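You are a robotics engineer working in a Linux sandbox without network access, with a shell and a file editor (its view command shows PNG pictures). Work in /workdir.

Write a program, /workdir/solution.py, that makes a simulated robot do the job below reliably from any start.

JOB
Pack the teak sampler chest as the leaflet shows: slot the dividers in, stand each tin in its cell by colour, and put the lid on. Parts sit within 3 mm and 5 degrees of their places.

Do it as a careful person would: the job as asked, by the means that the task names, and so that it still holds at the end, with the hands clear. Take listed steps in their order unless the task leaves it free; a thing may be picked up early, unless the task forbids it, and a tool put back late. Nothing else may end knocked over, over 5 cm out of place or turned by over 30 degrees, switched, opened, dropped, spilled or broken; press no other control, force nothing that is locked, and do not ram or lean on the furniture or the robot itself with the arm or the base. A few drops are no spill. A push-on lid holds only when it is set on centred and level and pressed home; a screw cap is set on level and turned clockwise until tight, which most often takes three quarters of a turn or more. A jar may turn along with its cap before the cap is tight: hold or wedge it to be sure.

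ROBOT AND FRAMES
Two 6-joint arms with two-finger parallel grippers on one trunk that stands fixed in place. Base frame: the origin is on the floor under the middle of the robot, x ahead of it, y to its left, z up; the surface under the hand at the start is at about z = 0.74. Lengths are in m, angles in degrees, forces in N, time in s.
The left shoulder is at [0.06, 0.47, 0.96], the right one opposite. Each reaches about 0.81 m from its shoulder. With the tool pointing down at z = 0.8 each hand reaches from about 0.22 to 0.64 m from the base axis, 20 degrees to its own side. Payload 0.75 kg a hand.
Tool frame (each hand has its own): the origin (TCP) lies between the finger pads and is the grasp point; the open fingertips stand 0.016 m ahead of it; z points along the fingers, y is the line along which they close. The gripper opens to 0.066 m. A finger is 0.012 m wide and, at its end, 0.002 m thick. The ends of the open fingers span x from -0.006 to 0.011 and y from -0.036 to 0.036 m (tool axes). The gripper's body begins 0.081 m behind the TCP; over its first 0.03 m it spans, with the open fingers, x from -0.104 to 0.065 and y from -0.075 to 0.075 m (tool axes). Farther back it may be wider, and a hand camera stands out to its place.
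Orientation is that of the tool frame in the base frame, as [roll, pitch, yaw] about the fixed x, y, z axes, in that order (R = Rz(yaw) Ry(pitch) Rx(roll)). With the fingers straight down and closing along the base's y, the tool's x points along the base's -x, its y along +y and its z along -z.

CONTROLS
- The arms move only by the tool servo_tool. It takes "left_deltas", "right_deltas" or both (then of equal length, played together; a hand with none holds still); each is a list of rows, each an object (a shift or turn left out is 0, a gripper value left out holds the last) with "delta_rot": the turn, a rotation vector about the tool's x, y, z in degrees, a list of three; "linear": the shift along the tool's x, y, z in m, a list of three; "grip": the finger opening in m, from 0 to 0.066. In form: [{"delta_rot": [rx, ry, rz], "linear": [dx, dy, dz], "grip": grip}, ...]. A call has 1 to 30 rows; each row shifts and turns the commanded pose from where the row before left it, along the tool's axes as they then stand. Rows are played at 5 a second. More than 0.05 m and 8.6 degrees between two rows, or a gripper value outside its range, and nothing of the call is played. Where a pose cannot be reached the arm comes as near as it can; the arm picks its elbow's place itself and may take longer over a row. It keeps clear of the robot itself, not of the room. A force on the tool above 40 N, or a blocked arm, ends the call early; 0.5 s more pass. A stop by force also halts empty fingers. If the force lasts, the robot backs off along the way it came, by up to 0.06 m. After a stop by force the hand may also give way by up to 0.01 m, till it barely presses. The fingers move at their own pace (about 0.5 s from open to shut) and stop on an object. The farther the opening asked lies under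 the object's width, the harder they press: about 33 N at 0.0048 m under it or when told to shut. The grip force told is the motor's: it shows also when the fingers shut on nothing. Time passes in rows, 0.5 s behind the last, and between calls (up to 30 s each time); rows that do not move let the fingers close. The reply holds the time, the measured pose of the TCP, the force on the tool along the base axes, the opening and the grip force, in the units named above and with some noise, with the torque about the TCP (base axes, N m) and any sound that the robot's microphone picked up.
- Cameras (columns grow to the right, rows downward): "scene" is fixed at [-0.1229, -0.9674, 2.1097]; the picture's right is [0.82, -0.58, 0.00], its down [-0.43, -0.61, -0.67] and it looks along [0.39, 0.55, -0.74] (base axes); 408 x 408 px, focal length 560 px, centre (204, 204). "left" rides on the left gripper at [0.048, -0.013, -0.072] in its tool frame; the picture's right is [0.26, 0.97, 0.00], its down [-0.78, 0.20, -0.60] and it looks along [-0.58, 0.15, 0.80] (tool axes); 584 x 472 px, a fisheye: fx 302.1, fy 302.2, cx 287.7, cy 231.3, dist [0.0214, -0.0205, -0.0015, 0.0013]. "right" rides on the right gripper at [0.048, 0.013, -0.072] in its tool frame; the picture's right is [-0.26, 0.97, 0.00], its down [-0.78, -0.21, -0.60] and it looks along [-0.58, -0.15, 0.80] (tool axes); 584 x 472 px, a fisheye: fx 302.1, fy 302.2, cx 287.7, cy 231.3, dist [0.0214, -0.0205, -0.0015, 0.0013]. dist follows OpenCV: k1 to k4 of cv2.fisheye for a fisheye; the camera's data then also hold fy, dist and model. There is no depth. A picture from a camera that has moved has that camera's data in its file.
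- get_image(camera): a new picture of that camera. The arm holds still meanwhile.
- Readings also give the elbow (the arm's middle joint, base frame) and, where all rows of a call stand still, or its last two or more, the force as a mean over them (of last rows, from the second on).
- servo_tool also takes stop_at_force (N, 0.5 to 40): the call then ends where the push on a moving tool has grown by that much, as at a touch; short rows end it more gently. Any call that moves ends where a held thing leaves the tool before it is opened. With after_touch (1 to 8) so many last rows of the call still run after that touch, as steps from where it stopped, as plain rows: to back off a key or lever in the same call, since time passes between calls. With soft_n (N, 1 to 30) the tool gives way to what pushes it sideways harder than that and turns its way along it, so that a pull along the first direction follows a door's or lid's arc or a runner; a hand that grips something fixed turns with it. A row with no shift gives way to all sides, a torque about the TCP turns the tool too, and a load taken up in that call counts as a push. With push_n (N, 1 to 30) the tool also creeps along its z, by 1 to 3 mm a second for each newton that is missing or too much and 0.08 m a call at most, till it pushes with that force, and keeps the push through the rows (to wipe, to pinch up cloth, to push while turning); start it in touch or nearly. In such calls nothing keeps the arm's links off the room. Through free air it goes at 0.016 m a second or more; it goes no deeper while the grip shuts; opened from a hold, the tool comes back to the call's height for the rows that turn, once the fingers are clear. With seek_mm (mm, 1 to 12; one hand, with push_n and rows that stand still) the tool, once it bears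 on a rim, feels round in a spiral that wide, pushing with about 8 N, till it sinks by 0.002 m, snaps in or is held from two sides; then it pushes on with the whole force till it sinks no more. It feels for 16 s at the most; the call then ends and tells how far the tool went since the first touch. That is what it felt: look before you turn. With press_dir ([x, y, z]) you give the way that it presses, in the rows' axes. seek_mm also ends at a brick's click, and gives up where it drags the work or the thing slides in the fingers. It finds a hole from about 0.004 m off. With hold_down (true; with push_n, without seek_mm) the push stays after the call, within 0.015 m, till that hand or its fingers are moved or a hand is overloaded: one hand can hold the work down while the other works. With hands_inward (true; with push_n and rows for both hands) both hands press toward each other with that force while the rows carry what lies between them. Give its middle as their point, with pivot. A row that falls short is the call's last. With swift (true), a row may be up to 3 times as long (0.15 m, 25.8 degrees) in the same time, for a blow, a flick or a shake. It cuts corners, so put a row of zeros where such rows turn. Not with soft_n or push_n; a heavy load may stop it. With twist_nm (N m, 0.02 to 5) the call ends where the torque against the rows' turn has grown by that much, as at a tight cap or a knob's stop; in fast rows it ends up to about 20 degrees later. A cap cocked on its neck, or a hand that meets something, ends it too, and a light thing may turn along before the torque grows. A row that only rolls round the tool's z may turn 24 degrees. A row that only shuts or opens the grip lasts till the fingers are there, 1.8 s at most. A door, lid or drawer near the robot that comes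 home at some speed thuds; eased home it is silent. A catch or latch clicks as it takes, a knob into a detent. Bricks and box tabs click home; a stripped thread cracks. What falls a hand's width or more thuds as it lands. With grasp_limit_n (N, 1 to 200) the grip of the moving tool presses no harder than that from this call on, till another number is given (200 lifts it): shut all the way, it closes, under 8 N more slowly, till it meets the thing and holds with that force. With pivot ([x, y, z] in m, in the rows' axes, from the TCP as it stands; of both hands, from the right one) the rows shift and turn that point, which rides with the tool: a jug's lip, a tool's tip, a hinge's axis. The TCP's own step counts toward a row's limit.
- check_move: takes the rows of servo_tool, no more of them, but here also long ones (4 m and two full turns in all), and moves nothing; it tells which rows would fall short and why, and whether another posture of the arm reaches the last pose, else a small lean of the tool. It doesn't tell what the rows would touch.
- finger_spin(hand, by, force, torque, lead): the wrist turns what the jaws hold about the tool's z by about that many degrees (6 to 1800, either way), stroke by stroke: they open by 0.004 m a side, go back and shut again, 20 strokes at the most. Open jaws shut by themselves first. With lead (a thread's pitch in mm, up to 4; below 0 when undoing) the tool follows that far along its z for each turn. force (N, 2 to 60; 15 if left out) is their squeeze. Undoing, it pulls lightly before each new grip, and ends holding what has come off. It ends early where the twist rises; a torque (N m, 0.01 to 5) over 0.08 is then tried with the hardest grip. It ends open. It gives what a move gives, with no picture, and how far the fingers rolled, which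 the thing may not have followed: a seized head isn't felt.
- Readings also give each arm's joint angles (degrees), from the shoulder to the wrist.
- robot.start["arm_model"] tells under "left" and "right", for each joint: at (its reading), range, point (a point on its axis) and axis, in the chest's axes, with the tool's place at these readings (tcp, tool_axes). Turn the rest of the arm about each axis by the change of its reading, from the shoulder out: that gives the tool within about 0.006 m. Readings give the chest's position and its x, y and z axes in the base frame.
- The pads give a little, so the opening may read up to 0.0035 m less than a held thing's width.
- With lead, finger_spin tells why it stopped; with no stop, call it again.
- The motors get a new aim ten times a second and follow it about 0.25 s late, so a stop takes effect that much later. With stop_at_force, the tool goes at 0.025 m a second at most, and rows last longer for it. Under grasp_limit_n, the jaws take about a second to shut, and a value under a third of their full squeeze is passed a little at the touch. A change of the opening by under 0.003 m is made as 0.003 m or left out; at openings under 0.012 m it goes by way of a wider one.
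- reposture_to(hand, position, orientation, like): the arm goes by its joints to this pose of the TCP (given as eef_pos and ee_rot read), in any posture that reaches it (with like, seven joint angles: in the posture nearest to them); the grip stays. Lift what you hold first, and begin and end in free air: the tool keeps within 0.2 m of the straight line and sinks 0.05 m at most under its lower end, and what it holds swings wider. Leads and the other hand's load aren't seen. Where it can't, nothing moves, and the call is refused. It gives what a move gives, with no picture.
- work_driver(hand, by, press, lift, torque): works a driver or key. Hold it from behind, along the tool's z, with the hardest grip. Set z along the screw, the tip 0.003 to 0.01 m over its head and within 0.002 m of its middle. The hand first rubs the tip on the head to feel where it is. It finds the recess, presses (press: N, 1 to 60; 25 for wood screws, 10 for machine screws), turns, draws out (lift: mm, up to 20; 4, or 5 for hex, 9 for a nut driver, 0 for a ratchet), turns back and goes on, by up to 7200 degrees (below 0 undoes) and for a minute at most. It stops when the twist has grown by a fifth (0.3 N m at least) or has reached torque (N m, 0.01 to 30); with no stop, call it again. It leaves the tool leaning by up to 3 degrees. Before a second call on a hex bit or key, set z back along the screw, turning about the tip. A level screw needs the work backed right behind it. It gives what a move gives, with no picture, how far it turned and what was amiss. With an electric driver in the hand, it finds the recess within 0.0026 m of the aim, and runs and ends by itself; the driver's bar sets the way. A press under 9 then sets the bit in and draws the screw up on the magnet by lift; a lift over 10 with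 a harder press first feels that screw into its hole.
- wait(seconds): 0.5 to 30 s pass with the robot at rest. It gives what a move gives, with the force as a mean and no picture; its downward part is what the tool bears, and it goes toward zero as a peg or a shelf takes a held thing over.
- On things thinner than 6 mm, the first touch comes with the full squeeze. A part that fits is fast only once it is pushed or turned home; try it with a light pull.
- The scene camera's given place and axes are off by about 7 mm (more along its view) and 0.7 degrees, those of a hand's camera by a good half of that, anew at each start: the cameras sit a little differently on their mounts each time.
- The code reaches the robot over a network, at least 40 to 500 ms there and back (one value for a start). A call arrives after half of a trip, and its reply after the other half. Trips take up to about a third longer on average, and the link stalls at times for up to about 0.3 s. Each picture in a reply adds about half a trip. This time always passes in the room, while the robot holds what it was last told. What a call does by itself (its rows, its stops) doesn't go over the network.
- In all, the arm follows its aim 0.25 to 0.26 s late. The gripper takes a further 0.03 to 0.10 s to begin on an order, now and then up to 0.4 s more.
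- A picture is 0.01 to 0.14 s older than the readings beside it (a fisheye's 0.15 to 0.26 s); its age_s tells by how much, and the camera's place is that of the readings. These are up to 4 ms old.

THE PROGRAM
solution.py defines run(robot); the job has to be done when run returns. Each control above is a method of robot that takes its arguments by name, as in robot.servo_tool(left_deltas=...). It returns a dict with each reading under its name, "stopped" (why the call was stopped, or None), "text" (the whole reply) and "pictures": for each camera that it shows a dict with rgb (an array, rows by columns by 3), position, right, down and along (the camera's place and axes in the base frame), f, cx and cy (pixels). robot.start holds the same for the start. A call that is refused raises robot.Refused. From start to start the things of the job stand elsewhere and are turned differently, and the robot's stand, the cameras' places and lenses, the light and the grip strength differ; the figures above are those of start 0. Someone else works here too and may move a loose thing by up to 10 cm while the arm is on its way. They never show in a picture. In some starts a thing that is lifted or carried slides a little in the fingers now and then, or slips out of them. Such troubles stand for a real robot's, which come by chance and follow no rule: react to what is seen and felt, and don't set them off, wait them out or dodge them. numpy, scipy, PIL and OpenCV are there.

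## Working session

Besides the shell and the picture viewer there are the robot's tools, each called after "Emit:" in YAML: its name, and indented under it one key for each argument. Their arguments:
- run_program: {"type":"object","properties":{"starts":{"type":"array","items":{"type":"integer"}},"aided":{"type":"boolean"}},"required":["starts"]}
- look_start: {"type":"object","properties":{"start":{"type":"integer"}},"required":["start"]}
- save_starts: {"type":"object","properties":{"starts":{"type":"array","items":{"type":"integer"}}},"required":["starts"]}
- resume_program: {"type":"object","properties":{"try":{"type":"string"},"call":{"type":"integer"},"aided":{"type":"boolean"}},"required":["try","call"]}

Start 0 reads:
time: 0.0
left_eef_pos: [0.3405, 0.0988, 1.0226]
left_ee_rot: [179.4, -0.4, -180.0]
left_contact_force: [-0.4, -0.2, -0.7]
left_ft_torque: [-0.05, 0.01, 0.03]
left_grip_width: 0.0659
left_grasp_force: 0.1
left_joint angles: [53.0, 22.1, 0.0, 66.6, 0.0, 92.0, 52.8]
left_elbow: [0.161, 0.3359, 1.216]
right_eef_pos: [0.3595, -0.2135, 1.0412]
right_ee_rot: [-179.6, -0.5, -179.8]
right_contact_force: [0.2, 0.2, -0.4]
right_ft_torque: [0.02, 0.0, 0.01]
right_grip_width: 0.0659
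right_grasp_force: 0.0
right_joint angles: [40.5, 7.2, 0.0, 84.5, 0.1, 88.9, 40.3]
right_elbow: [0.134, -0.407, 1.25]
chest position: [-0.0, -0.0001, 0.96]
chest axes: [[1.0, 0.0004, 0.0], [-0.0004, 1.0, 0.0], [0.0, 0.0, 1.0]]
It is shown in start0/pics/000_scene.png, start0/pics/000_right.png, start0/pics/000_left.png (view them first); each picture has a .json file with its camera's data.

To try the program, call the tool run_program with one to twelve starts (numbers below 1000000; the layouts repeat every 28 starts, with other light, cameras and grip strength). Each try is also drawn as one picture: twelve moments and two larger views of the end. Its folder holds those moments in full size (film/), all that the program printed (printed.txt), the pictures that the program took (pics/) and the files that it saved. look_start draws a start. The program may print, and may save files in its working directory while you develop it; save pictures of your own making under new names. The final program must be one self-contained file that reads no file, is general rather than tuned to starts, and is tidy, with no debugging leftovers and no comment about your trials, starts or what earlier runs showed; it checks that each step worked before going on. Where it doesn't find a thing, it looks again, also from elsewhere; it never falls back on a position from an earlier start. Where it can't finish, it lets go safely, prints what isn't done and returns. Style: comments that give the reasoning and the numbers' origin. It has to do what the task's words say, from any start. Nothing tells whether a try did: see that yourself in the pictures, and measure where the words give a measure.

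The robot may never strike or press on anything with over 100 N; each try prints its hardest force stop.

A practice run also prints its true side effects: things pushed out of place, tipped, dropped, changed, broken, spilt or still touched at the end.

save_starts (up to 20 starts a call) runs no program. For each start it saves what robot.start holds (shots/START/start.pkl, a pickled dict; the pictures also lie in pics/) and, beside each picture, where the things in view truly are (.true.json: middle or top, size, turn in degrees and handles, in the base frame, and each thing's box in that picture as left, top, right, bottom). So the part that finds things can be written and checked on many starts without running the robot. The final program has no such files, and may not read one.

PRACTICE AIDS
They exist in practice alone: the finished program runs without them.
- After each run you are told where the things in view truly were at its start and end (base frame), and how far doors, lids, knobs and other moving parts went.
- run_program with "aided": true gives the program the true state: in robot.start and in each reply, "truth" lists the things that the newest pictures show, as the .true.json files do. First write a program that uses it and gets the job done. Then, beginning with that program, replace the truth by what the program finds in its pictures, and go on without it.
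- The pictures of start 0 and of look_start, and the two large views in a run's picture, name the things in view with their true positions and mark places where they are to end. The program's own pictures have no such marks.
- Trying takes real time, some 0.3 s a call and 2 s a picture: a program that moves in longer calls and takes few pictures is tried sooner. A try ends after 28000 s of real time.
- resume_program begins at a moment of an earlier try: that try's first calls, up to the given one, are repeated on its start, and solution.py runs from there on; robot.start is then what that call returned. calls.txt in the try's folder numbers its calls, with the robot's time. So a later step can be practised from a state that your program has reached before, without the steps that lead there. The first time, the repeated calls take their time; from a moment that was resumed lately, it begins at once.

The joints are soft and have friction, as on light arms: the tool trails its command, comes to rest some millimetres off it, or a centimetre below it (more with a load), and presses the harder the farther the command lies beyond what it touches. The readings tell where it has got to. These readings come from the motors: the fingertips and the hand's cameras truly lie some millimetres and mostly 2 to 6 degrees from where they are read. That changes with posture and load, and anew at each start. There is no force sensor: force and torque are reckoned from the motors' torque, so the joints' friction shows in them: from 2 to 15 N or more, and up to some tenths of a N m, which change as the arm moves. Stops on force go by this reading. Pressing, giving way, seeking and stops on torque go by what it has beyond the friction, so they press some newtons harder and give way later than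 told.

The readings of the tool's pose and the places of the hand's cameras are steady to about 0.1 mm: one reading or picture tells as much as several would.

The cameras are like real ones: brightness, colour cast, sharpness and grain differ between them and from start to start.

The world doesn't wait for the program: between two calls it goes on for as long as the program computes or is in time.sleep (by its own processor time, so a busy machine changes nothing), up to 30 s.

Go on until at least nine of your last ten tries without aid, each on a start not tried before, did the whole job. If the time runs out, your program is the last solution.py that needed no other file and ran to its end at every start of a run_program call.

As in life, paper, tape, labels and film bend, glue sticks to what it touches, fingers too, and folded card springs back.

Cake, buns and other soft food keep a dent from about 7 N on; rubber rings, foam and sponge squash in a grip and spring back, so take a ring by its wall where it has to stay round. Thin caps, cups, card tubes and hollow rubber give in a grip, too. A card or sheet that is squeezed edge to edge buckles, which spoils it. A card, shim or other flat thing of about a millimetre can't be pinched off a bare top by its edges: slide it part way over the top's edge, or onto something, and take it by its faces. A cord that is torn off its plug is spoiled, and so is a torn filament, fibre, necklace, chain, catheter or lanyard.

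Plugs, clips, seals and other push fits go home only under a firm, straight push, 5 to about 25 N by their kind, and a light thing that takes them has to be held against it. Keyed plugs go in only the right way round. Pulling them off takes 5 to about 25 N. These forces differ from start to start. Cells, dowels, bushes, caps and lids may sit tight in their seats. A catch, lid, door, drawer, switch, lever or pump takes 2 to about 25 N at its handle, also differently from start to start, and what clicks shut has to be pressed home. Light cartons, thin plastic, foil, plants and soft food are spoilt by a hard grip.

```bash
cd /workdir; ls -laR . | head -60; cat start0/pics/*.json; nproc; free -g
```

```text
.:
total 16
drwxr-xr-x  4 agent agent 4096 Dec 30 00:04 .
drwxr-xr-x 22 root  root  4096 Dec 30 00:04 ..
drwxr-xr-x  2 agent agent 4096 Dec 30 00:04 pics
drwxr-xr-x  3 agent agent 4096 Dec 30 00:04 start0

./pics:
total 8
drwxr-xr-x 2 agent agent 4096 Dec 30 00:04 .
drwxr-xr-x 4 agent agent 4096 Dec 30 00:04 ..

./start0:
total 12
drwxr-xr-x 3 agent agent 4096 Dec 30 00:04 .
drwxr-xr-x 4 agent agent 4096 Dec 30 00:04 ..
drwxr-xr-x 2 agent agent 4096 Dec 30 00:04 pics

./start0/pics:
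total 1116
drwxr-xr-x 2 agent agent   4096 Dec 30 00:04 .
drwxr-xr-x 3 agent agent   4096 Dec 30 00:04 ..
-rw-r--r-- 1 agent agent    273 Jan  1  1970 000_left.json
-rw-r--r-- 1 agent agent 424134 Jan  1  1970 000_left.png
-rw-r--r-- 1 agent agent    277 Jan  1  1970 000_right.json
-rw-r--r-- 1 agent agent 405921 Jan  1  1970 000_right.png
-rw-r--r-- 1 agent agent    200 Jan  1  1970 000_scene.json
-rw-r--r-- 1 agent agent 282994 Jan  1  1970 000_scene.png
{"position": [0.2924, 0.0851, 1.095], "right": [-0.2556, 0.9667, 0.0096], "down": [0.7799, 0.2004, 0.593], "along": [0.5713, 0.1591, -0.8051], "f": 302.1, "cx": 287.7, "cy": 231.3, "fy": 302.2, "dist": [0.0214, -0.0205, -0.0015, 0.0013], "model": "fisheye", "age_s": 0.197}{"position": [0.3113, -0.1998, 1.1142], "right": [0.2511, 0.9679, -0.0106], "down": [0.782, -0.1963, 0.5915], "along": [0.5705, -0.1569, -0.8062], "f": 302.1, "cx": 287.7, "cy": 231.3, "fy": 302.2, "dist": [0.0214, -0.0205, -0.0015, 0.0013], "model": "fisheye", "age_s": 0.225}{"position": [-0.1229, -0.9674, 2.1097], "right": [0.8161, -0.5779, 0.0], "down": [-0.4296, -0.6067, -0.6689], "along": [0.3866, 0.5459, -0.7433], "f": 560.5, "cx": 204.0, "cy": 204.0, "age_s": 0.101}2
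               total        used        free      shared  buff/cache   available
Mem:               3           0           3           0           0           3
Swap:              0           0           0
```

View /workdir/start0/pics/000_scene.png

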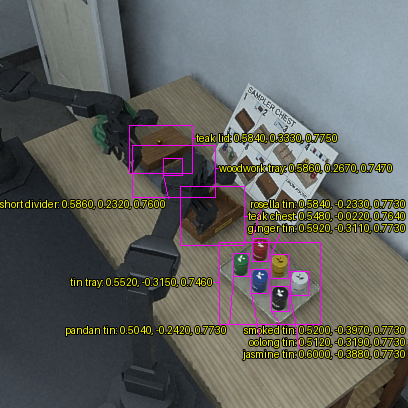

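View /workdir/start0/pics/000_left.png

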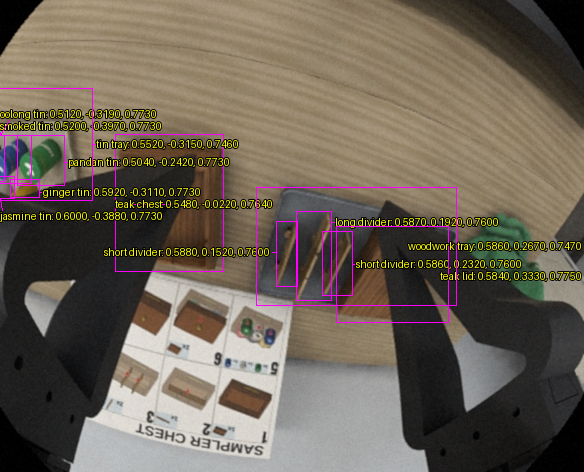

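View /workdir/start0/pics/000_right.png

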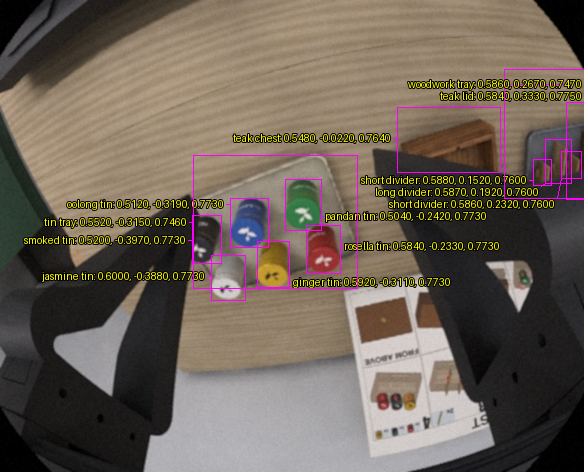

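Emit:
save_starts:
  starts: [0,1,2,3,4,5,6,7,8,9,10,11,12,13,14,15,16,17,18,19]

```text
shots/0: start.pkl, pics/000_scene.true.json, pics/000_right.true.json, pics/000_left.true.json
shots/1: start.pkl, pics/000_scene.true.json, pics/000_right.true.json, pics/000_left.true.json
shots/2: start.pkl, pics/000_scene.true.json, pics/000_right.true.json, pics/000_left.true.json
shots/3: start.pkl, pics/000_scene.true.json, pics/000_right.true.json, pics/000_left.true.json
shots/4: start.pkl, pics/000_scene.true.json, pics/000_right.true.json, pics/000_left.true.json
shots/5: start.pkl, pics/000_scene.true.json, pics/000_right.true.json, pics/000_left.true.json
shots/6: start.pkl, pics/000_scene.true.json, pics/000_right.true.json, pics/000_left.true.json
shots/7: start.pkl, pics/000_scene.true.json, pics/000_right.true.json, pics/000_left.true.json
shots/8: start.pkl, pics/000_scene.true.json, pics/000_right.true.json, pics/000_left.true.json
shots/9: start.pkl, pics/000_scene.true.json, pics/000_right.true.json, pics/000_left.true.json
shots/10: start.pkl, pics/000_scene.true.json, pics/000_right.true.json, pics/000_left.true.json
shots/11: start.pkl, pics/000_scene.true.json, pics/000_right.true.json, pics/000_left.true.json
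shots/12: start.pkl, pics/000_scene.true.json, pics/000_right.true.json, pics/000_left.true.json
shots/13: start.pkl, pics/000_scene.true.json, pics/000_right.true.json, pics/000_left.true.json
shots/14: start.pkl, pics/000_scene.true.json, pics/000_right.true.json, pics/000_left.true.json
shots/15: start.pkl, pics/000_scene.true.json, pics/000_right.true.json, pics/000_left.true.json
shots/16: start.pkl, pics/000_scene.true.json, pics/000_right.true.json, pics/000_left.true.json
shots/17: start.pkl, pics/000_scene.true.json, pics/000_right.true.json, pics/000_left.true.json
shots/18: start.pkl, pics/000_scene.true.json, pics/000_right.true.json, pics/000_left.true.json
shots/19: start.pkl, pics/000_scene.true.json, pics/000_right.true.json, pics/000_left.true.json
```

Emit:
look_start:
  start: 1

```text
time: 0.0
left_eef_pos: [0.2816, 0.0697, 1.0501]
left_ee_rot: [179.3, -0.4, -180.0]
left_contact_force: [0.1, -0.6, 0.0]
left_ft_torque: [0.01, 0.01, 0.0]
left_grip_width: 0.0659
left_grasp_force: 0.1
left_joint angles: [61.0, 20.8, 0.0, 63.4, 0.1, 96.7, 60.9]
left_elbow: [0.1381, 0.3281, 1.2191]
right_eef_pos: [0.3475, -0.2325, 1.061]
right_ee_rot: [-179.5, -0.5, -180.0]
right_contact_force: [-0.5, -0.8, 0.0]
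right_ft_torque: [0.01, 0.0, 0.03]
right_grip_width: 0.0659
right_grasp_force: 0.1
right_joint angles: [39.5, 3.1, 0.0, 86.1, 0.0, 91.5, 39.5]
right_elbow: [0.1182, -0.422, 1.2558]
chest position: [-0.0003, -0.0001, 0.9601]
chest axes: [[1.0, 0.0004, 0.0], [-0.0004, 1.0, 0.0], [0.0, 0.0, 1.0]]
pictures: runs/002_start1/pics/000_scene.png, runs/002_start1/pics/000_right.png, runs/002_start1/pics/000_left.png
```

Emit:
save_starts:
  starts: [20,21,22,23,24,25,26,27]

```text
shots/20: start.pkl, pics/000_scene.true.json, pics/000_right.true.json, pics/000_left.true.json
shots/21: start.pkl, pics/000_scene.true.json, pics/000_right.true.json, pics/000_left.true.json
shots/22: start.pkl, pics/000_scene.true.json, pics/000_right.true.json, pics/000_left.true.json
shots/23: start.pkl, pics/000_scene.true.json, pics/000_right.true.json, pics/000_left.true.json
shots/24: start.pkl, pics/000_scene.true.json, pics/000_right.true.json, pics/000_left.true.json
shots/25: start.pkl, pics/000_scene.true.json, pics/000_right.true.json, pics/000_left.true.json
shots/26: start.pkl, pics/000_scene.true.json, pics/000_right.true.json, pics/000_left.true.json
shots/27: start.pkl, pics/000_scene.true.json, pics/000_right.true.json, pics/000_left.true.json
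```

```bash
cd /workdir; ls shots/0 shots/0/pics; cat shots/0/pics/000_scene.true.json; echo; python3 -c "
import pickle,pprint
d=pickle.load(open('shots/0/start.pkl','rb'))
for k,v in d.items():
    if k=='pictures':
        for c,p in v.items(): print(c,{a:(b if a!='rgb' else b.shape) for a,b in p.items()})
    else: print(k, v)
"; python3 -c "
import cv2,scipy,numpy,sys;print(cv2.__version__,scipy.__version__,numpy.__version__,sys.version)"; pip list 2>/dev/null
```

```text
shots/0:
pics
start.pkl

shots/0/pics:
000_left.json
000_left.png
000_left.true.json
000_right.json
000_right.png
000_right.true.json
000_scene.json
000_scene.png
000_scene.true.json
{"time_s": 0.0, "things": [{"name": "teak chest", "centre": [0.548, -0.022, 0.764], "size": [0.182, 0.128, 0.048], "yaw": 7.0, "tilt": 0, "foot_top_z": [0.74, 0.788], "box": [180, 186, 244, 245]}, {"name": "long divider", "centre": [0.587, 0.192, 0.76], "size": [0.164, 0.004, 0.032], "yaw": 1.0, "tilt": 0, "foot_top_z": [0.744, 0.776]}, {"name": "short divider", "centre": [0.586, 0.232, 0.76], "size": [0.11, 0.004, 0.032], "yaw": 1.0, "tilt": 0, "foot_top_z": [0.744, 0.776], "box": [163, 158, 182, 175]}, {"name": "short divider", "centre": [0.588, 0.152, 0.76], "size": [0.11, 0.004, 0.032], "yaw": 1.0, "tilt": 0, "foot_top_z": [0.744, 0.776]}, {"name": "ginger tin", "centre": [0.592, -0.311, 0.773], "size": [0.045, 0.045, 0.058], "yaw": -50.0, "tilt": 0, "foot_top_z": [0.744, 0.802], "box": [271, 254, 288, 278]}, {"name": "smoked tin", "centre": [0.52, -0.397, 0.773], "size": [0.045, 0.045, 0.058], "yaw": -84.0, "tilt": 0, "foot_top_z": [0.744, 0.802], "box": [271, 286, 289, 311]}, {"name": "rosella tin", "centre": [0.584, -0.233, 0.773], "size": [0.045, 0.045, 0.058], "yaw": -67.0, "tilt": 0, "foot_top_z": [0.744, 0.802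], "box": [252, 238, 268, 261]}, {"name": "oolong tin", "centre": [0.512, -0.319, 0.773], "size": [0.045, 0.045, 0.058], "yaw": -101.0, "tilt": 0, "foot_top_z": [0.744, 0.802], "box": [251, 269, 268, 293]}, {"name": "jasmine tin", "centre": [0.6, -0.388, 0.773], "size": [0.045, 0.045, 0.058], "yaw": -33.0, "tilt": 0, "foot_top_z": [0.744, 0.802], "box": [290, 271, 308, 295]}, {"name": "pandan tin", "centre": [0.504, -0.242, 0.773], "size": [0.045, 0.045, 0.058], "yaw": -118.0, "tilt": 0, "foot_top_z": [0.744, 0.802], "box": [233, 253, 249, 276]}, {"name": "teak lid", "centre": [0.584, 0.333, 0.775], "size": [0.182, 0.128, 0.062], "yaw": 1.0, "tilt": 0, "foot_top_z": [0.744, 0.806], "box": [129, 125, 192, 173]}, {"name": "tin tray", "centre": [0.552, -0.315, 0.746], "size": [0.25, 0.18, 0.013], "yaw": -84.0, "tilt": 0, "foot_top_z": [0.74, 0.753], "box": [219, 242, 320, 324]}, {"name": "woodwork tray", "centre": [0.586, 0.267, 0.747], "size": [0.29, 0.215, 0.014], "yaw": -89.0, "tilt": 0, "foot_top_z": [0.74, 0.754], "box": [132, 145, 215, 197]}]}
stopped None
text time: 0.0
left_eef_pos: [0.3405, 0.0988, 1.0226]
left_ee_rot: [179.4, -0.4, -180.0]
left_contact_force: [-0.4, -0.2, -0.7]
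left_ft_torque: [-0.05, 0.01, 0.03]
left_grip_width: 0.0659
left_grasp_force: 0.1
left_joint angles: [53.0, 22.1, 0.0, 66.6, 0.0, 92.0, 52.8]
left_elbow: [0.161, 0.3359, 1.216]
right_eef_pos: [0.3595, -0.2135, 1.0412]
right_ee_rot: [-179.6, -0.5, -179.8]
right_contact_force: [0.2, 0.2, -0.4]
right_ft_torque: [0.02, 0.0, 0.01]
right_grip_width: 0.0659
right_grasp_force: 0.0
right_joint angles: [40.5, 7.2, 0.0, 84.5, 0.1, 88.9, 40.3]
right_elbow: [0.134, -0.407, 1.25]
chest position: [-0.0, -0.0001, 0.96]
chest axes: [[1.0, 0.0004, 0.0], [-0.0004, 1.0, 0.0], [0.0, 0.0, 1.0]]
time 0.0
left_eef_pos [0.3405, 0.0988, 1.0226]
left_ee_rot [179.4, -0.4, -180.0]
left_contact_force [-0.4, -0.2, -0.7]
left_ft_torque [-0.05, 0.01, 0.03]
left_grip_width 0.0659
left_grasp_force 0.1
left_joint angles [53.0, 22.1, 0.0, 66.6, 0.0, 92.0, 52.8]
left_elbow [0.161, 0.3359, 1.216]
right_eef_pos [0.3595, -0.2135, 1.0412]
right_ee_rot [-179.6, -0.5, -179.8]
right_contact_force [0.2, 0.2, -0.4]
right_ft_torque [0.02, 0.0, 0.01]
right_grip_width 0.0659
right_grasp_force 0.0
right_joint angles [40.5, 7.2, 0.0, 84.5, 0.1, 88.9, 40.3]
right_elbow [0.134, -0.407, 1.25]
chest position [-0.0, -0.0001, 0.96]
chest axes [[1.0, 0.0004, 0.0], [-0.0004, 1.0, 0.0], [0.0, 0.0, 1.0]]
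scene {'position': array([-0.1229, -0.9674,  2.1097]), 'right': array([ 0.8161, -0.5779,  0.    ]), 'down': array([-0.4296, -0.6067, -0.6689]), 'along': array([ 0.3866,  0.5459, -0.7433]), 'f': 560.5, 'cx': 204.0, 'cy': 204.0, 'age_s': 0.101, 'rgb': (408, 408, 3)}
right {'position': array([ 0.3113, -0.1998,  1.1142]), 'right': array([ 0.2511,  0.9679, -0.0106]), 'down': array([ 0.782 , -0.1963,  0.5915]), 'along': array([ 0.5705, -0.1569, -0.8062]), 'f': 302.1, 'cx': 287.7, 'cy': 231.3, 'fy': 302.2, 'dist': array([ 0.0214, -0.0205, -0.0015,  0.0013]), 'model': 'fisheye', 'age_s': 0.225, 'rgb': (472, 584, 3)}
left {'position': array([0.2924, 0.0851, 1.095 ]), 'right': array([-0.2556,  0.9667,  0.0096]), 'down': array([0.7799, 0.2004, 0.593 ]), 'along': array([ 0.5713,  0.1591, -0.8051]), 'f': 302.1, 'cx': 287.7, 'cy': 231.3, 'fy': 302.2, 'dist': array([ 0.0214, -0.0205, -0.0015,  0.0013]), 'model': 'fisheye', 'age_s': 0.197, 'rgb': (472, 584, 3)}
arm_model {'left': {'at': [52.96, 22.07, 0.0, 66.63, -0.02, 92.04, 52.85], 'range': [[-175.0, 175.0], [-104.0, 70.0], [0.0, 0.0], [2.0, 178.0], [-175.0, 175.0], [-105.0, 126.0], [-175.0, 175.0]], 'point': [[0.06, 0.47, -0.048], [0.06, 0.47, 0.0], [0.06, 0.47, 0.0], [0.1611, 0.336, 0.2557], [0.2816, 0.1764, 0.2602], [0.3418, 0.0966, 0.2625], [0.341, 0.0977, 0.1578]], 'axis': [[0.0, 0.0, -1.0], [0.7982, 0.6024, 0.0], [0.0, 0.0, 0.0], [0.7982, 0.6024, 0.0], [-0.6023, 0.798, -0.0228], [0.7982, 0.6024, 0.0003], [0.0074, -0.0104, 0.9999]], 'slides': [False, False, False, False, False, False, False], 'tcp': [0.3404, 0.0987, 0.0628], 'tool_axes': [[-1.0, 0.0011, 0.0066], [0.0012, 0.9999, 0.0104], [-0.0066, 0.0104, -0.9999]]}, 'right': {'at': [40.54, 7.21, 0.0, 84.53, 0.08, 88.92, 40.26], 'range': [[-175.0, 175.0], [-104.0, 70.0], [0.0, 0.0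], [2.0, 178.0], [-175.0, 175.0], [-105.0, 126.0], [-175.0, 175.0]], 'point': [[0.06, -0.47, -0.0481], [0.06, -0.47, 0.0], [0.06, -0.47, 0.0], [0.1335, -0.4071, 0.2901], [0.2854, -0.2772, 0.2841], [0.3614, -0.2122, 0.281], [0.3604, -0.2129, 0.1763]], 'axis': [[0.0, 0.0, 1.0], [-0.65, 0.76, 0.0], [0.0, 0.0, 0.0], [-0.65, 0.76, 0.0], [0.7596, 0.6497, -0.0304], [-0.6499, 0.76, 0.0014], [-0.0096, -0.0064, -0.9999]], 'slides': [False, False, False, False, False, False, False], 'tcp': [0.3596, -0.2135, 0.0813], 'tool_axes': [[-1.0, -0.0039, 0.0088], [-0.004, 1.0, -0.0064], [-0.0088, -0.0064, -0.9999]]}}
4.12.0 1.16.1 2.3.5 3.13.15 (main, Aug  5 2026, 12:25:43) [GCC 15.3.0]
```

View /workdir/runs/002_start1/pics/000_scene.png

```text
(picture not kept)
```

```bash
cd /workdir; mkdir -p dev out; cat > dev/sheet.py <<'E'
import pickle,numpy as np,cv2,json
def load(s): return pickle.load(open(f'/workdir/shots/{s}/start.pkl','rb'))
for k in range(0,28,12):
    ims=[]
    for s in range(k,min(k+12,28)):
        im=load(s)['pictures']['scene']['rgb'].copy()
        cv2.putText(im,str(s),(5,20),0,0.7,(255,255,0),2)
        ims.append(cv2.resize(im,(408,408)))
    while len(ims)%4: ims.append(np.zeros_like(ims[0]))
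    sh=np.vstack([np.hstack(ims[i:i+4]) for i in range(0,len(ims),4)])
    cv2.imwrite(f'out/sheet{k}.png',sh[...,::-1])
for s in range(28):
    t=json.load(open(f'shots/{s}/pics/000_scene.true.json'))['things']
    d=load(s)
    print(s,'L',d['left_eef_pos'],'R',d['right_eef_pos'],'cam',d['pictures']['scene']['position'],d['pictures']['scene']['f'], d['chest position'])
    print('   ',' | '.join(f"{x['name'][:7]} {x['centre'][0]:.3f},{x['centre'][1]:.3f},{x['yaw']:.0f}" for x in t if 'tin' not in x['name'] or 'tray' in x['name']), t[0]['foot_top_z'],t[0]['size'])
E
python3 dev/sheet.py
```

```text
0 L [0.3405, 0.0988, 1.0226] R [0.3595, -0.2135, 1.0412] cam [-0.1229 -0.9674  2.1097] 560.5 [-0.0, -0.0001, 0.96]
    teak ch 0.548,-0.022,7 | long di 0.587,0.192,1 | short d 0.586,0.232,1 | short d 0.588,0.152,1 | teak li 0.584,0.333,1 | tin tra 0.552,-0.315,-84 | woodwor 0.586,0.267,-89 [0.74, 0.788] [0.182, 0.128, 0.048]
1 L [0.2816, 0.0697, 1.0501] R [0.3475, -0.2325, 1.061] cam [0.277  0.0394 1.7713] 435.5 [-0.0003, -0.0001, 0.9601]
    teak ch 0.550,-0.030,-89 | long di 0.541,0.156,-2 | short d 0.542,0.196,-2 | short d 0.539,0.116,-2 | teak li 0.546,0.297,-2 | tin tra 0.556,-0.289,-89 | woodwor 0.544,0.231,-92 [0.74, 0.788] [0.182, 0.128, 0.048]
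2 L [0.3407, 0.0973, 1.046] R [0.3628, -0.2098, 1.027] cam [0.2277 0.1893 1.7711] 395.5 [-0.0, -0.0001, 0.96]
    teak ch 0.570,0.000,125 | long di 0.552,0.255,1 | short d 0.551,0.295,1 | short d 0.552,0.215,1 | teak li 0.549,0.396,1 | tin tra 0.538,-0.263,-97 | woodwor 0.550,0.330,-89 [0.74, 0.788] [0.182, 0.128, 0.048]
3 L [0.3352, 0.1158, 1.0] R [0.3666, -0.2013, 1.011] cam [0.1337 0.6231 1.8985] 536.9 [0.0, 0.0, 0.96]
    teak ch 0.601,-0.076,-92 | long di 0.564,0.154,6 | short d 0.560,0.194,6 | short d 0.568,0.115,6 | teak li 0.549,0.295,6 | tin tra 0.547,-0.320,-90 | woodwor 0.556,0.229,-84 [0.74, 0.788] [0.182, 0.128, 0.048]
4 L [0.3438, 0.0848, 1.0256] R [0.3542, -0.2225, 1.0784] cam [0.2649 0.1879 1.7362] 435.2 [0.0001, 0.0001, 0.96]
    teak ch 0.599,-0.074,-106 | long di 0.578,0.147,-3 | short d 0.580,0.187,-3 | short d 0.575,0.107,-3 | teak li 0.586,0.288,-3 | woodwor 0.582,0.222,-93 | tin tra 0.555,-0.336,-82 [0.74, 0.788] [0.182, 0.128, 0.048]
5 L [0.375, 0.1854, 1.0006] R [0.3549, -0.6834, 1.0371] cam [0.1559 0.1556 1.9113] 448.2 [-0.0, -0.0, 0.9598]
    teak ch 0.495,0.098,9 | long di 0.545,0.289,11 | short d 0.537,0.328,11 | short d 0.552,0.249,11 | teak li 0.517,0.427,11 | woodwor 0.530,0.362,-79 [0.74, 0.788] [0.182, 0.128, 0.048]
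6 L [0.3538, 0.2231, 1.072] R [0.3882, -0.1549, 0.9635] cam [0.2678 0.0094 1.7791] 368.3 [0.0001, 0.0001, 0.9601]
    teak ch 0.539,0.076,12 | long di 0.554,0.306,9 | short d 0.547,0.345,9 | short d 0.560,0.266,9 | teak li 0.530,0.445,9 | tin tra 0.544,-0.179,-92 | woodwor 0.541,0.380,-81 [0.74, 0.788] [0.182, 0.128, 0.048]
7 L [0.3368, 0.1089, 1.0084] R [0.3161, -0.1596, 1.0343] cam [ 0.282  -0.1142  1.7915] 372.3 [0.0001, 0.0002, 0.9601]
    teak ch 0.501,-0.018,-178 | long di 0.540,0.156,-3 | short d 0.541,0.196,-3 | short d 0.538,0.116,-3 | teak li 0.546,0.297,-3 | woodwor 0.543,0.231,-93 | tin tra 0.529,-0.333,-90 [0.74, 0.788] [0.182, 0.128, 0.048]
8 L [0.3186, 0.154, 1.0485] R [0.3358, -0.7053, 1.0056] cam [0.1026 0.025  2.2592] 560.5 [-0.0001, -0.0, 0.9599]
    teak ch 0.580,0.066,-174 | long di 0.585,0.237,1 | short d 0.585,0.277,1 | short d 0.586,0.197,1 | teak li 0.583,0.378,1 | woodwor 0.584,0.312,-89 [0.74, 0.788] [0.182, 0.128, 0.048]
9 L [0.3405, 0.0984, 1.0322] R [0.3197, -0.1526, 1.0556] cam [0.2863 0.0443 1.79  ] 382.2 [0.0001, 0.0002, 0.9601]
    teak ch 0.524,-0.016,22 | long di 0.570,0.207,6 | short d 0.565,0.247,6 | short d 0.574,0.167,6 | teak li 0.555,0.347,6 | tin tra 0.543,-0.276,-80 | woodwor 0.562,0.281,-84 [0.74, 0.788] [0.182, 0.128, 0.048]
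10 L [0.3418, 0.0927, 1.0265] R [0.3434, -0.2388, 1.0301] cam [0.2143 0.1591 1.7609] 434.2 [-0.0, -0.0001, 0.9598]
    teak ch 0.571,-0.045,-23 | long di 0.568,0.209,-4 | short d 0.571,0.248,-4 | short d 0.565,0.169,-4 | teak li 0.578,0.349,-4 | tin tra 0.541,-0.313,-92 | woodwor 0.573,0.283,-94 [0.74, 0.788] [0.182, 0.128, 0.048]
11 L [0.351, 0.0474, 0.9842] R [0.4086, -0.3001, 1.061] cam [0.2752 0.0752 1.7785] 404.5 [0.0002, 0.0001, 0.9599]
    teak ch 0.568,-0.091,1 | long di 0.536,0.125,8 | short d 0.531,0.165,8 | short d 0.541,0.085,8 | teak li 0.517,0.265,8 | woodwor 0.526,0.199,-82 | tin tra 0.562,-0.349,-81 [0.74, 0.788] [0.182, 0.128, 0.048]
12 L [0.3755, 0.1837, 1.0173] R [0.2786, -0.0814, 1.0863] cam [ 0.2497 -0.0904  1.7528] 386.5 [0.0001, 0.0, 0.9601]
    teak ch 0.542,0.067,-170 | long di 0.528,0.248,3 | short d 0.526,0.288,3 | short d 0.530,0.208,3 | teak li 0.522,0.389,3 | woodwor 0.525,0.323,-87 [0.74, 0.788] [0.182, 0.128, 0.048]
13 L [0.4007, 0.12, 0.9619] R [0.3316, -0.1238, 1.0164] cam [0.2876 0.2215 1.7648] 454.5 [0.0001, -0.0, 0.96]
    teak ch 0.569,0.023,-113 | long di 0.544,0.230,-7 | short d 0.549,0.270,-7 | short d 0.539,0.191,-7 | teak li 0.561,0.370,-7 | woodwor 0.553,0.305,-97 | tin tra 0.548,-0.252,-104 | chest l 0.817,0.073,-89 [0.74, 0.788] [0.182, 0.128, 0.048]
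14 L [0.3634, 0.2083, 1.0592] R [0.3303, -0.7115, 0.9984] cam [ 0.1721 -0.285   1.9128] 530.1 [-0.0001, 0.0, 0.9602]
    teak ch 0.565,0.040,-90 | long di 0.586,0.223,2 | short d 0.584,0.263,2 | short d 0.587,0.183,2 | teak li 0.581,0.364,2 | woodwor 0.583,0.298,-88 [0.74, 0.788] [0.182, 0.128, 0.048]
15 L [0.3187, 0.1543, 1.0508] R [0.3313, -0.1252, 1.0448] cam [0.3073 0.8175 1.4126] 425.8 [-0.0, 0.0, 0.9599]
    teak ch 0.541,0.085,-109 | long di 0.582,0.294,-1 | short d 0.582,0.334,-1 | short d 0.581,0.254,-1 | teak li 0.583,0.435,-1 | tin tra 0.556,-0.216,-91 [0.74, 0.788] [0.182, 0.128, 0.048]
16 L [0.2826, 0.0675, 1.0691] R [0.447, -0.3259, 1.0257] cam [0.0996 0.1977 2.0818] 560.5 [-0.0001, -0.0, 0.96]
    teak ch 0.578,-0.056,-74 | long di 0.540,0.156,-8 | short d 0.545,0.195,-8 | short d 0.535,0.116,-8 | teak li 0.558,0.296,-8 | tin tra 0.554,-0.323,-83 [0.74, 0.788] [0.182, 0.128, 0.048]
17 L [0.3687, 0.1977, 1.0318] R [0.332, -0.124, 1.0565] cam [0.2976 0.3062 1.745 ] 427.4 [-0.0001, -0.0002, 0.9599]
    teak ch 0.527,0.034,163 | long di 0.567,0.246,1 | short d 0.566,0.286,1 | short d 0.568,0.206,1 | teak li 0.563,0.387,1 | woodwor 0.565,0.321,-89 | tin tra 0.540,-0.238,-79 [0.74, 0.788] [0.182, 0.128, 0.048]
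18 L [0.3469, 0.0712, 0.9874] R [0.3089, -0.1738, 1.056] cam [0.2936 0.0302 1.7817] 399.2 [-0.0, -0.0001, 0.96]
    teak ch 0.553,-0.046,24 | long di 0.573,0.165,1 | short d 0.572,0.205,1 | short d 0.574,0.125,1 | teak li 0.570,0.306,1 | woodwor 0.571,0.240,-89 | tin tra 0.535,-0.317,-84 [0.74, 0.788] [0.182, 0.128, 0.048]
19 L [0.3452, 0.0804, 0.9873] R [0.304, -0.7414, 1.0767] cam [ 0.1603 -0.0327  1.9188] 462.0 [-0.0001, -0.0, 0.9599]
    teak ch 0.587,-0.032,-84 | long di 0.577,0.171,1 | short d 0.576,0.211,1 | short d 0.578,0.131,1 | teak li 0.573,0.312,1 | woodwor 0.575,0.246,-89 [0.74, 0.788] [0.182, 0.128, 0.048]
20 L [0.3111, 0.1708, 1.0883] R [0.343, -0.0877, 1.0076] cam [0.1825 0.736  1.4698] 398.1 [0.0, 0.0, 0.96]
    teak ch 0.527,0.079,-176 | long di 0.553,0.292,16 | short d 0.542,0.331,16 | short d 0.564,0.253,16 | teak li 0.515,0.428,16 | tin tra 0.538,-0.208,-98 [0.74, 0.788] [0.182, 0.128, 0.048]
21 L [0.3155, 0.1613, 1.0673] R [0.332, -0.1234, 1.0411] cam [ 0.2491 -0.0152  1.7785] 372.5 [-0.0001, 0.0001, 0.9599]
    teak ch 0.549,0.043,62 | long di 0.536,0.255,-9 | short d 0.542,0.294,-9 | short d 0.530,0.215,-9 | teak li 0.557,0.394,-9 | tin tra 0.547,-0.230,-86 | woodwor 0.548,0.329,-99 [0.74, 0.788] [0.182, 0.128, 0.048]
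22 L [0.3353, 0.1143, 1.0255] R [0.3252, -0.72, 1.0565] cam [0.2719 0.7258 1.4942] 381.6 [0.0001, -0.0002, 0.96]
    teak ch 0.517,0.014,3 | long di 0.579,0.224,7 | short d 0.574,0.264,7 | short d 0.583,0.184,7 | teak li 0.562,0.364,7 | woodwor 0.570,0.298,-83 [0.74, 0.788] [0.182, 0.128, 0.048]
23 L [0.3313, 0.1252, 1.0242] R [0.388, -0.2159, 1.0192] cam [0.2527 0.2264 1.7649] 399.1 [0.0, -0.0003, 0.96]
    teak ch 0.573,0.024,-23 | long di 0.528,0.236,1 | short d 0.527,0.276,1 | short d 0.529,0.196,1 | teak li 0.526,0.377,1 | tin tra 0.549,-0.251,-90 | woodwor 0.527,0.311,-89 [0.74, 0.788] [0.182, 0.128, 0.048]
24 L [0.2706, 0.1043, 1.0698] R [0.3233, -0.7194, 0.9991] cam [ 0.1761 -0.0853  1.931 ] 451.9 [0.0002, -0.0, 0.9601]
    teak ch 0.582,0.031,-141 | long di 0.542,0.231,-1 | short d 0.542,0.271,-1 | short d 0.541,0.191,-1 | teak li 0.543,0.372,-1 [0.74, 0.788] [0.182, 0.128, 0.048]
25 L [0.3313, 0.1245, 1.0125] R [0.3721, -0.1902, 1.0235] cam [0.2541 0.6441 1.5504] 373.0 [-0.0, 0.0001, 0.96]
    teak ch 0.554,0.019,180 | long di 0.548,0.245,17 | short d 0.537,0.283,17 | short d 0.560,0.207,17 | teak li 0.507,0.380,17 | tin tra 0.545,-0.260,-78 | woodwor 0.526,0.317,-73 [0.74, 0.788] [0.182, 0.128, 0.048]
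26 L [0.2677, 0.1111, 1.0738] R [0.3259, -0.7175, 1.0172] cam [ 0.1494 -0.2244  1.9243] 491.3 [0.0, -0.0001, 0.9602]
    teak ch 0.532,0.033,-84 | long di 0.545,0.226,1 | short d 0.544,0.266,1 | short d 0.546,0.186,1 | teak li 0.541,0.367,1 [0.74, 0.788] [0.182, 0.128, 0.048]
27 L [0.267, 0.1131, 1.0758] R [0.3465, -0.6942, 1.0378] cam [ 0.2001 -0.096   1.9519] 492.6 [-0.0, 0.0, 0.9601]
    teak ch 0.577,0.068,94 | long di 0.545,0.280,0 | short d 0.545,0.320,0 | short d 0.545,0.240,0 | teak li 0.546,0.421,0 [0.74, 0.788] [0.182, 0.128, 0.048]
```

View /workdir/out/sheet0.png

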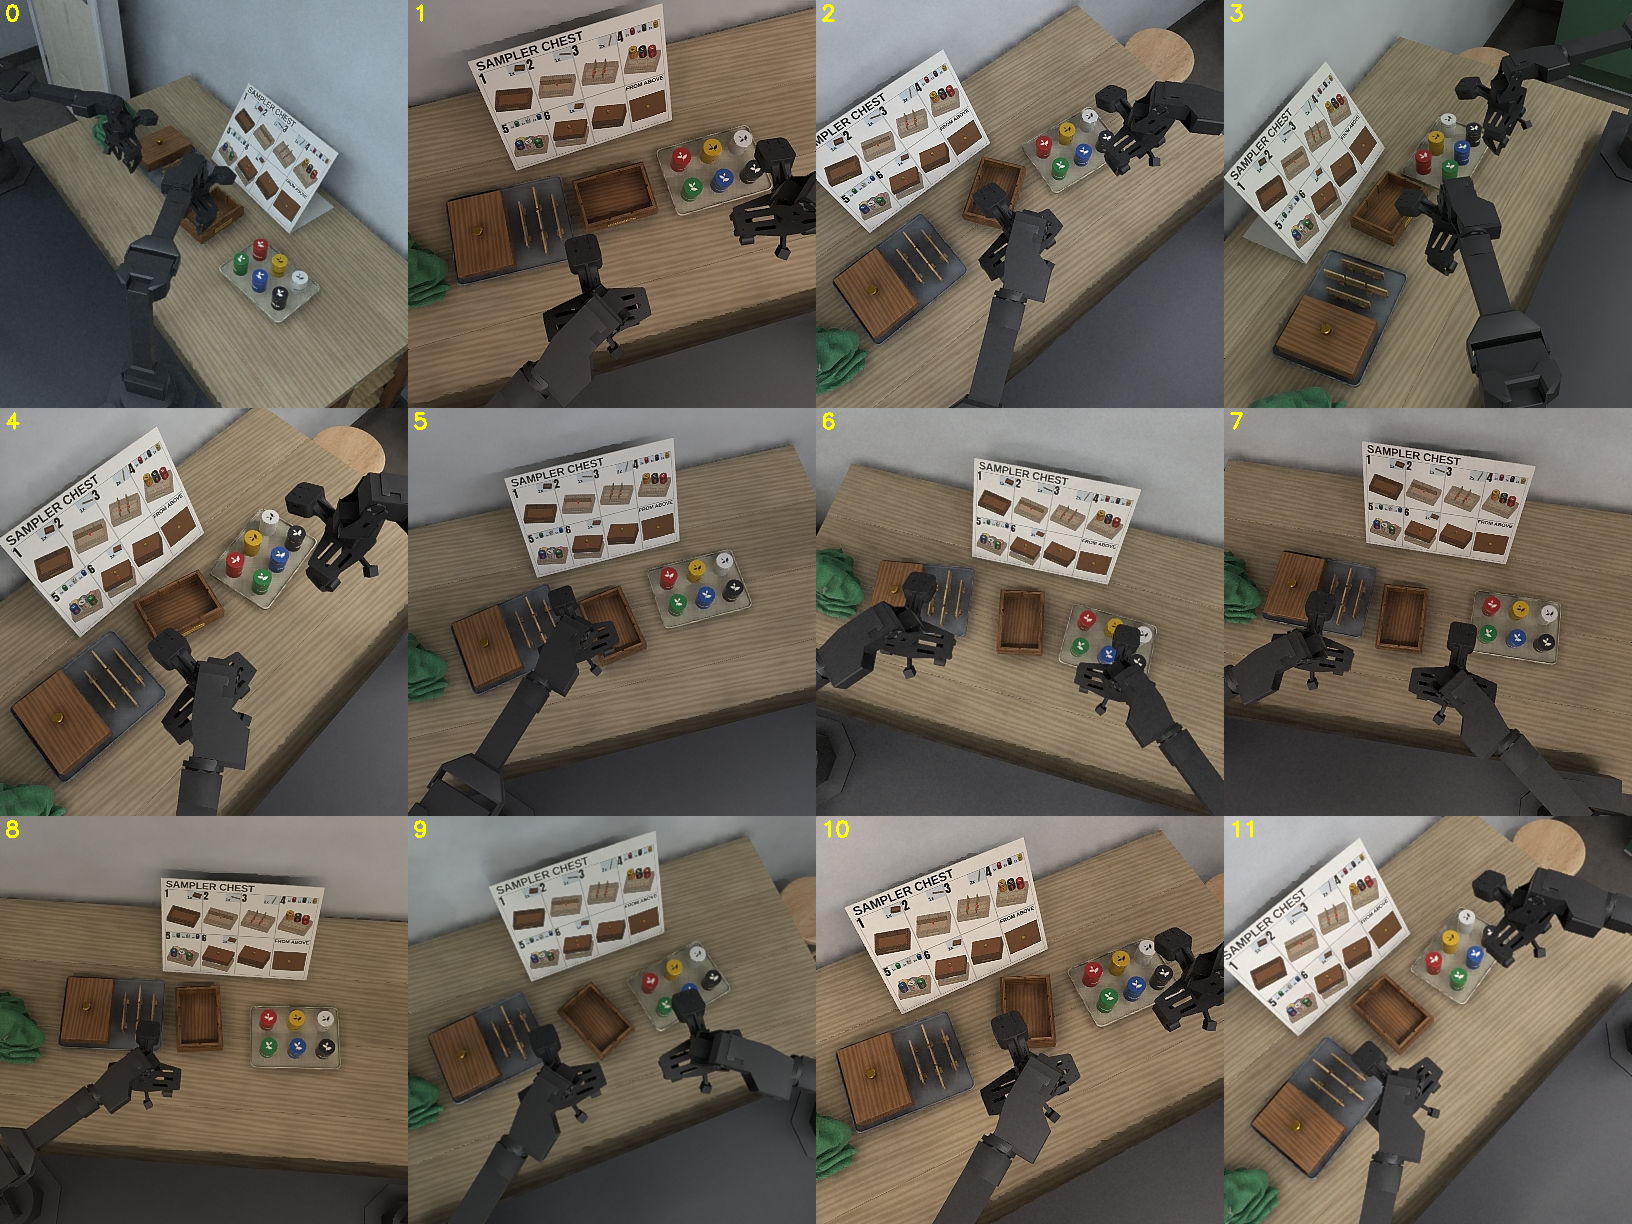

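```bash
cd /workdir; cat > dev/zoom.py <<'E'
import pickle,numpy as np,cv2,json
def load(s): return pickle.load(open(f'/workdir/shots/{s}/start.pkl','rb'))
im=load(1)['pictures']['scene']['rgb']
cv2.imwrite('out/z1.png',cv2.resize(im[0:300,0:408],None,fx=4,fy=4,interpolation=cv2.INTER_CUBIC)[...,::-1])
ims=[]
for s in range(0,6):
    d=load(s)
    ims.append(np.hstack([d['pictures'][c]['rgb'][::-1,::-1] for c in ('left','right')]))
cv2.imwrite('out/z2.png',np.vstack(ims[:3])[...,::-1])
E
python3 dev/zoom.py; cat shots/13/pics/000_scene.true.json
```

```text
{"time_s": 0.0, "things": [{"name": "teak chest", "centre": [0.569, 0.023, 0.764], "size": [0.182, 0.128, 0.048], "yaw": -113.0, "tilt": 0, "foot_top_z": [0.74, 0.788], "box": [154, 165, 244, 239]}, {"name": "long divider", "centre": [0.544, 0.23, 0.76], "size": [0.164, 0.004, 0.032], "yaw": -7.0, "tilt": 0, "foot_top_z": [0.744, 0.776], "box": [114, 232, 152, 297]}, {"name": "short divider", "centre": [0.549, 0.27, 0.76], "size": [0.11, 0.004, 0.032], "yaw": -7.0, "tilt": 0, "foot_top_z": [0.744, 0.776], "box": [103, 251, 130, 296]}, {"name": "short divider", "centre": [0.539, 0.191, 0.76], "size": [0.11, 0.004, 0.032], "yaw": -7.0, "tilt": 0, "foot_top_z": [0.744, 0.776], "box": [135, 233, 161, 277]}, {"name": "ginger tin", "centre": [0.587, -0.262, 0.773], "size": [0.045, 0.045, 0.058], "yaw": -70.0, "tilt": 0, "foot_top_z": [0.744, 0.802], "box": [275, 113, 297, 140]}, {"name": "smoked tin", "centre": [0.49, -0.318, 0.773], "size": [0.045, 0.045, 0.058], "yaw": -104.0, "tilt": 0, "foot_top_z": [0.744, 0.802], "box": [317, 145, 336, 155]}, {"name": "rosella tin", "centre": [0.606, -0.186, 0.773], "size": [0.045, 0.045, 0.058], "yaw": -87.0, "tilt": 0, "foot_top_z": [0.744, 0.802], "box": [247, 125, 267, 152]}, {"name":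 "oolong tin", "centre": [0.51, -0.242, 0.773], "size": [0.045, 0.045, 0.058], "yaw": -121.0, "tilt": 0, "foot_top_z": [0.744, 0.802], "box": [289, 140, 313, 167]}, {"name": "jasmine tin", "centre": [0.568, -0.338, 0.773], "size": [0.045, 0.045, 0.058], "yaw": -53.0, "tilt": 0, "foot_top_z": [0.744, 0.802], "box": [302, 101, 325, 128]}, {"name": "pandan tin", "centre": [0.529, -0.167, 0.773], "size": [0.045, 0.045, 0.058], "yaw": -138.0, "tilt": 0, "foot_top_z": [0.744, 0.802], "box": [261, 152, 283, 179]}, {"name": "teak lid", "centre": [0.561, 0.37, 0.775], "size": [0.182, 0.128, 0.062], "yaw": -7.0, "tilt": 0, "foot_top_z": [0.744, 0.806], "box": [29, 246, 122, 351]}, {"name": "woodwork tray", "centre": [0.553, 0.305, 0.747], "size": [0.29, 0.215, 0.014], "yaw": -97.0, "tilt": 0, "foot_top_z": [0.74, 0.754], "box": [26, 213, 182, 359]}, {"name": "tin tray", "centre": [0.548, -0.252, 0.746], "size": [0.25, 0.18, 0.013], "yaw": -104.0, "tilt": 0, "foot_top_z": [0.74, 0.753], "box": [232, 99, 343, 194]}, {"name": "chest leaflet", "centre": [0.817, 0.073, 0.873], "size": [0.42, 0.193, 0.265], "yaw": -89.0, "tilt": 0, "foot_top_z": [0.74, 1.005], "box": [0, 9, 211, 222]}]}
```

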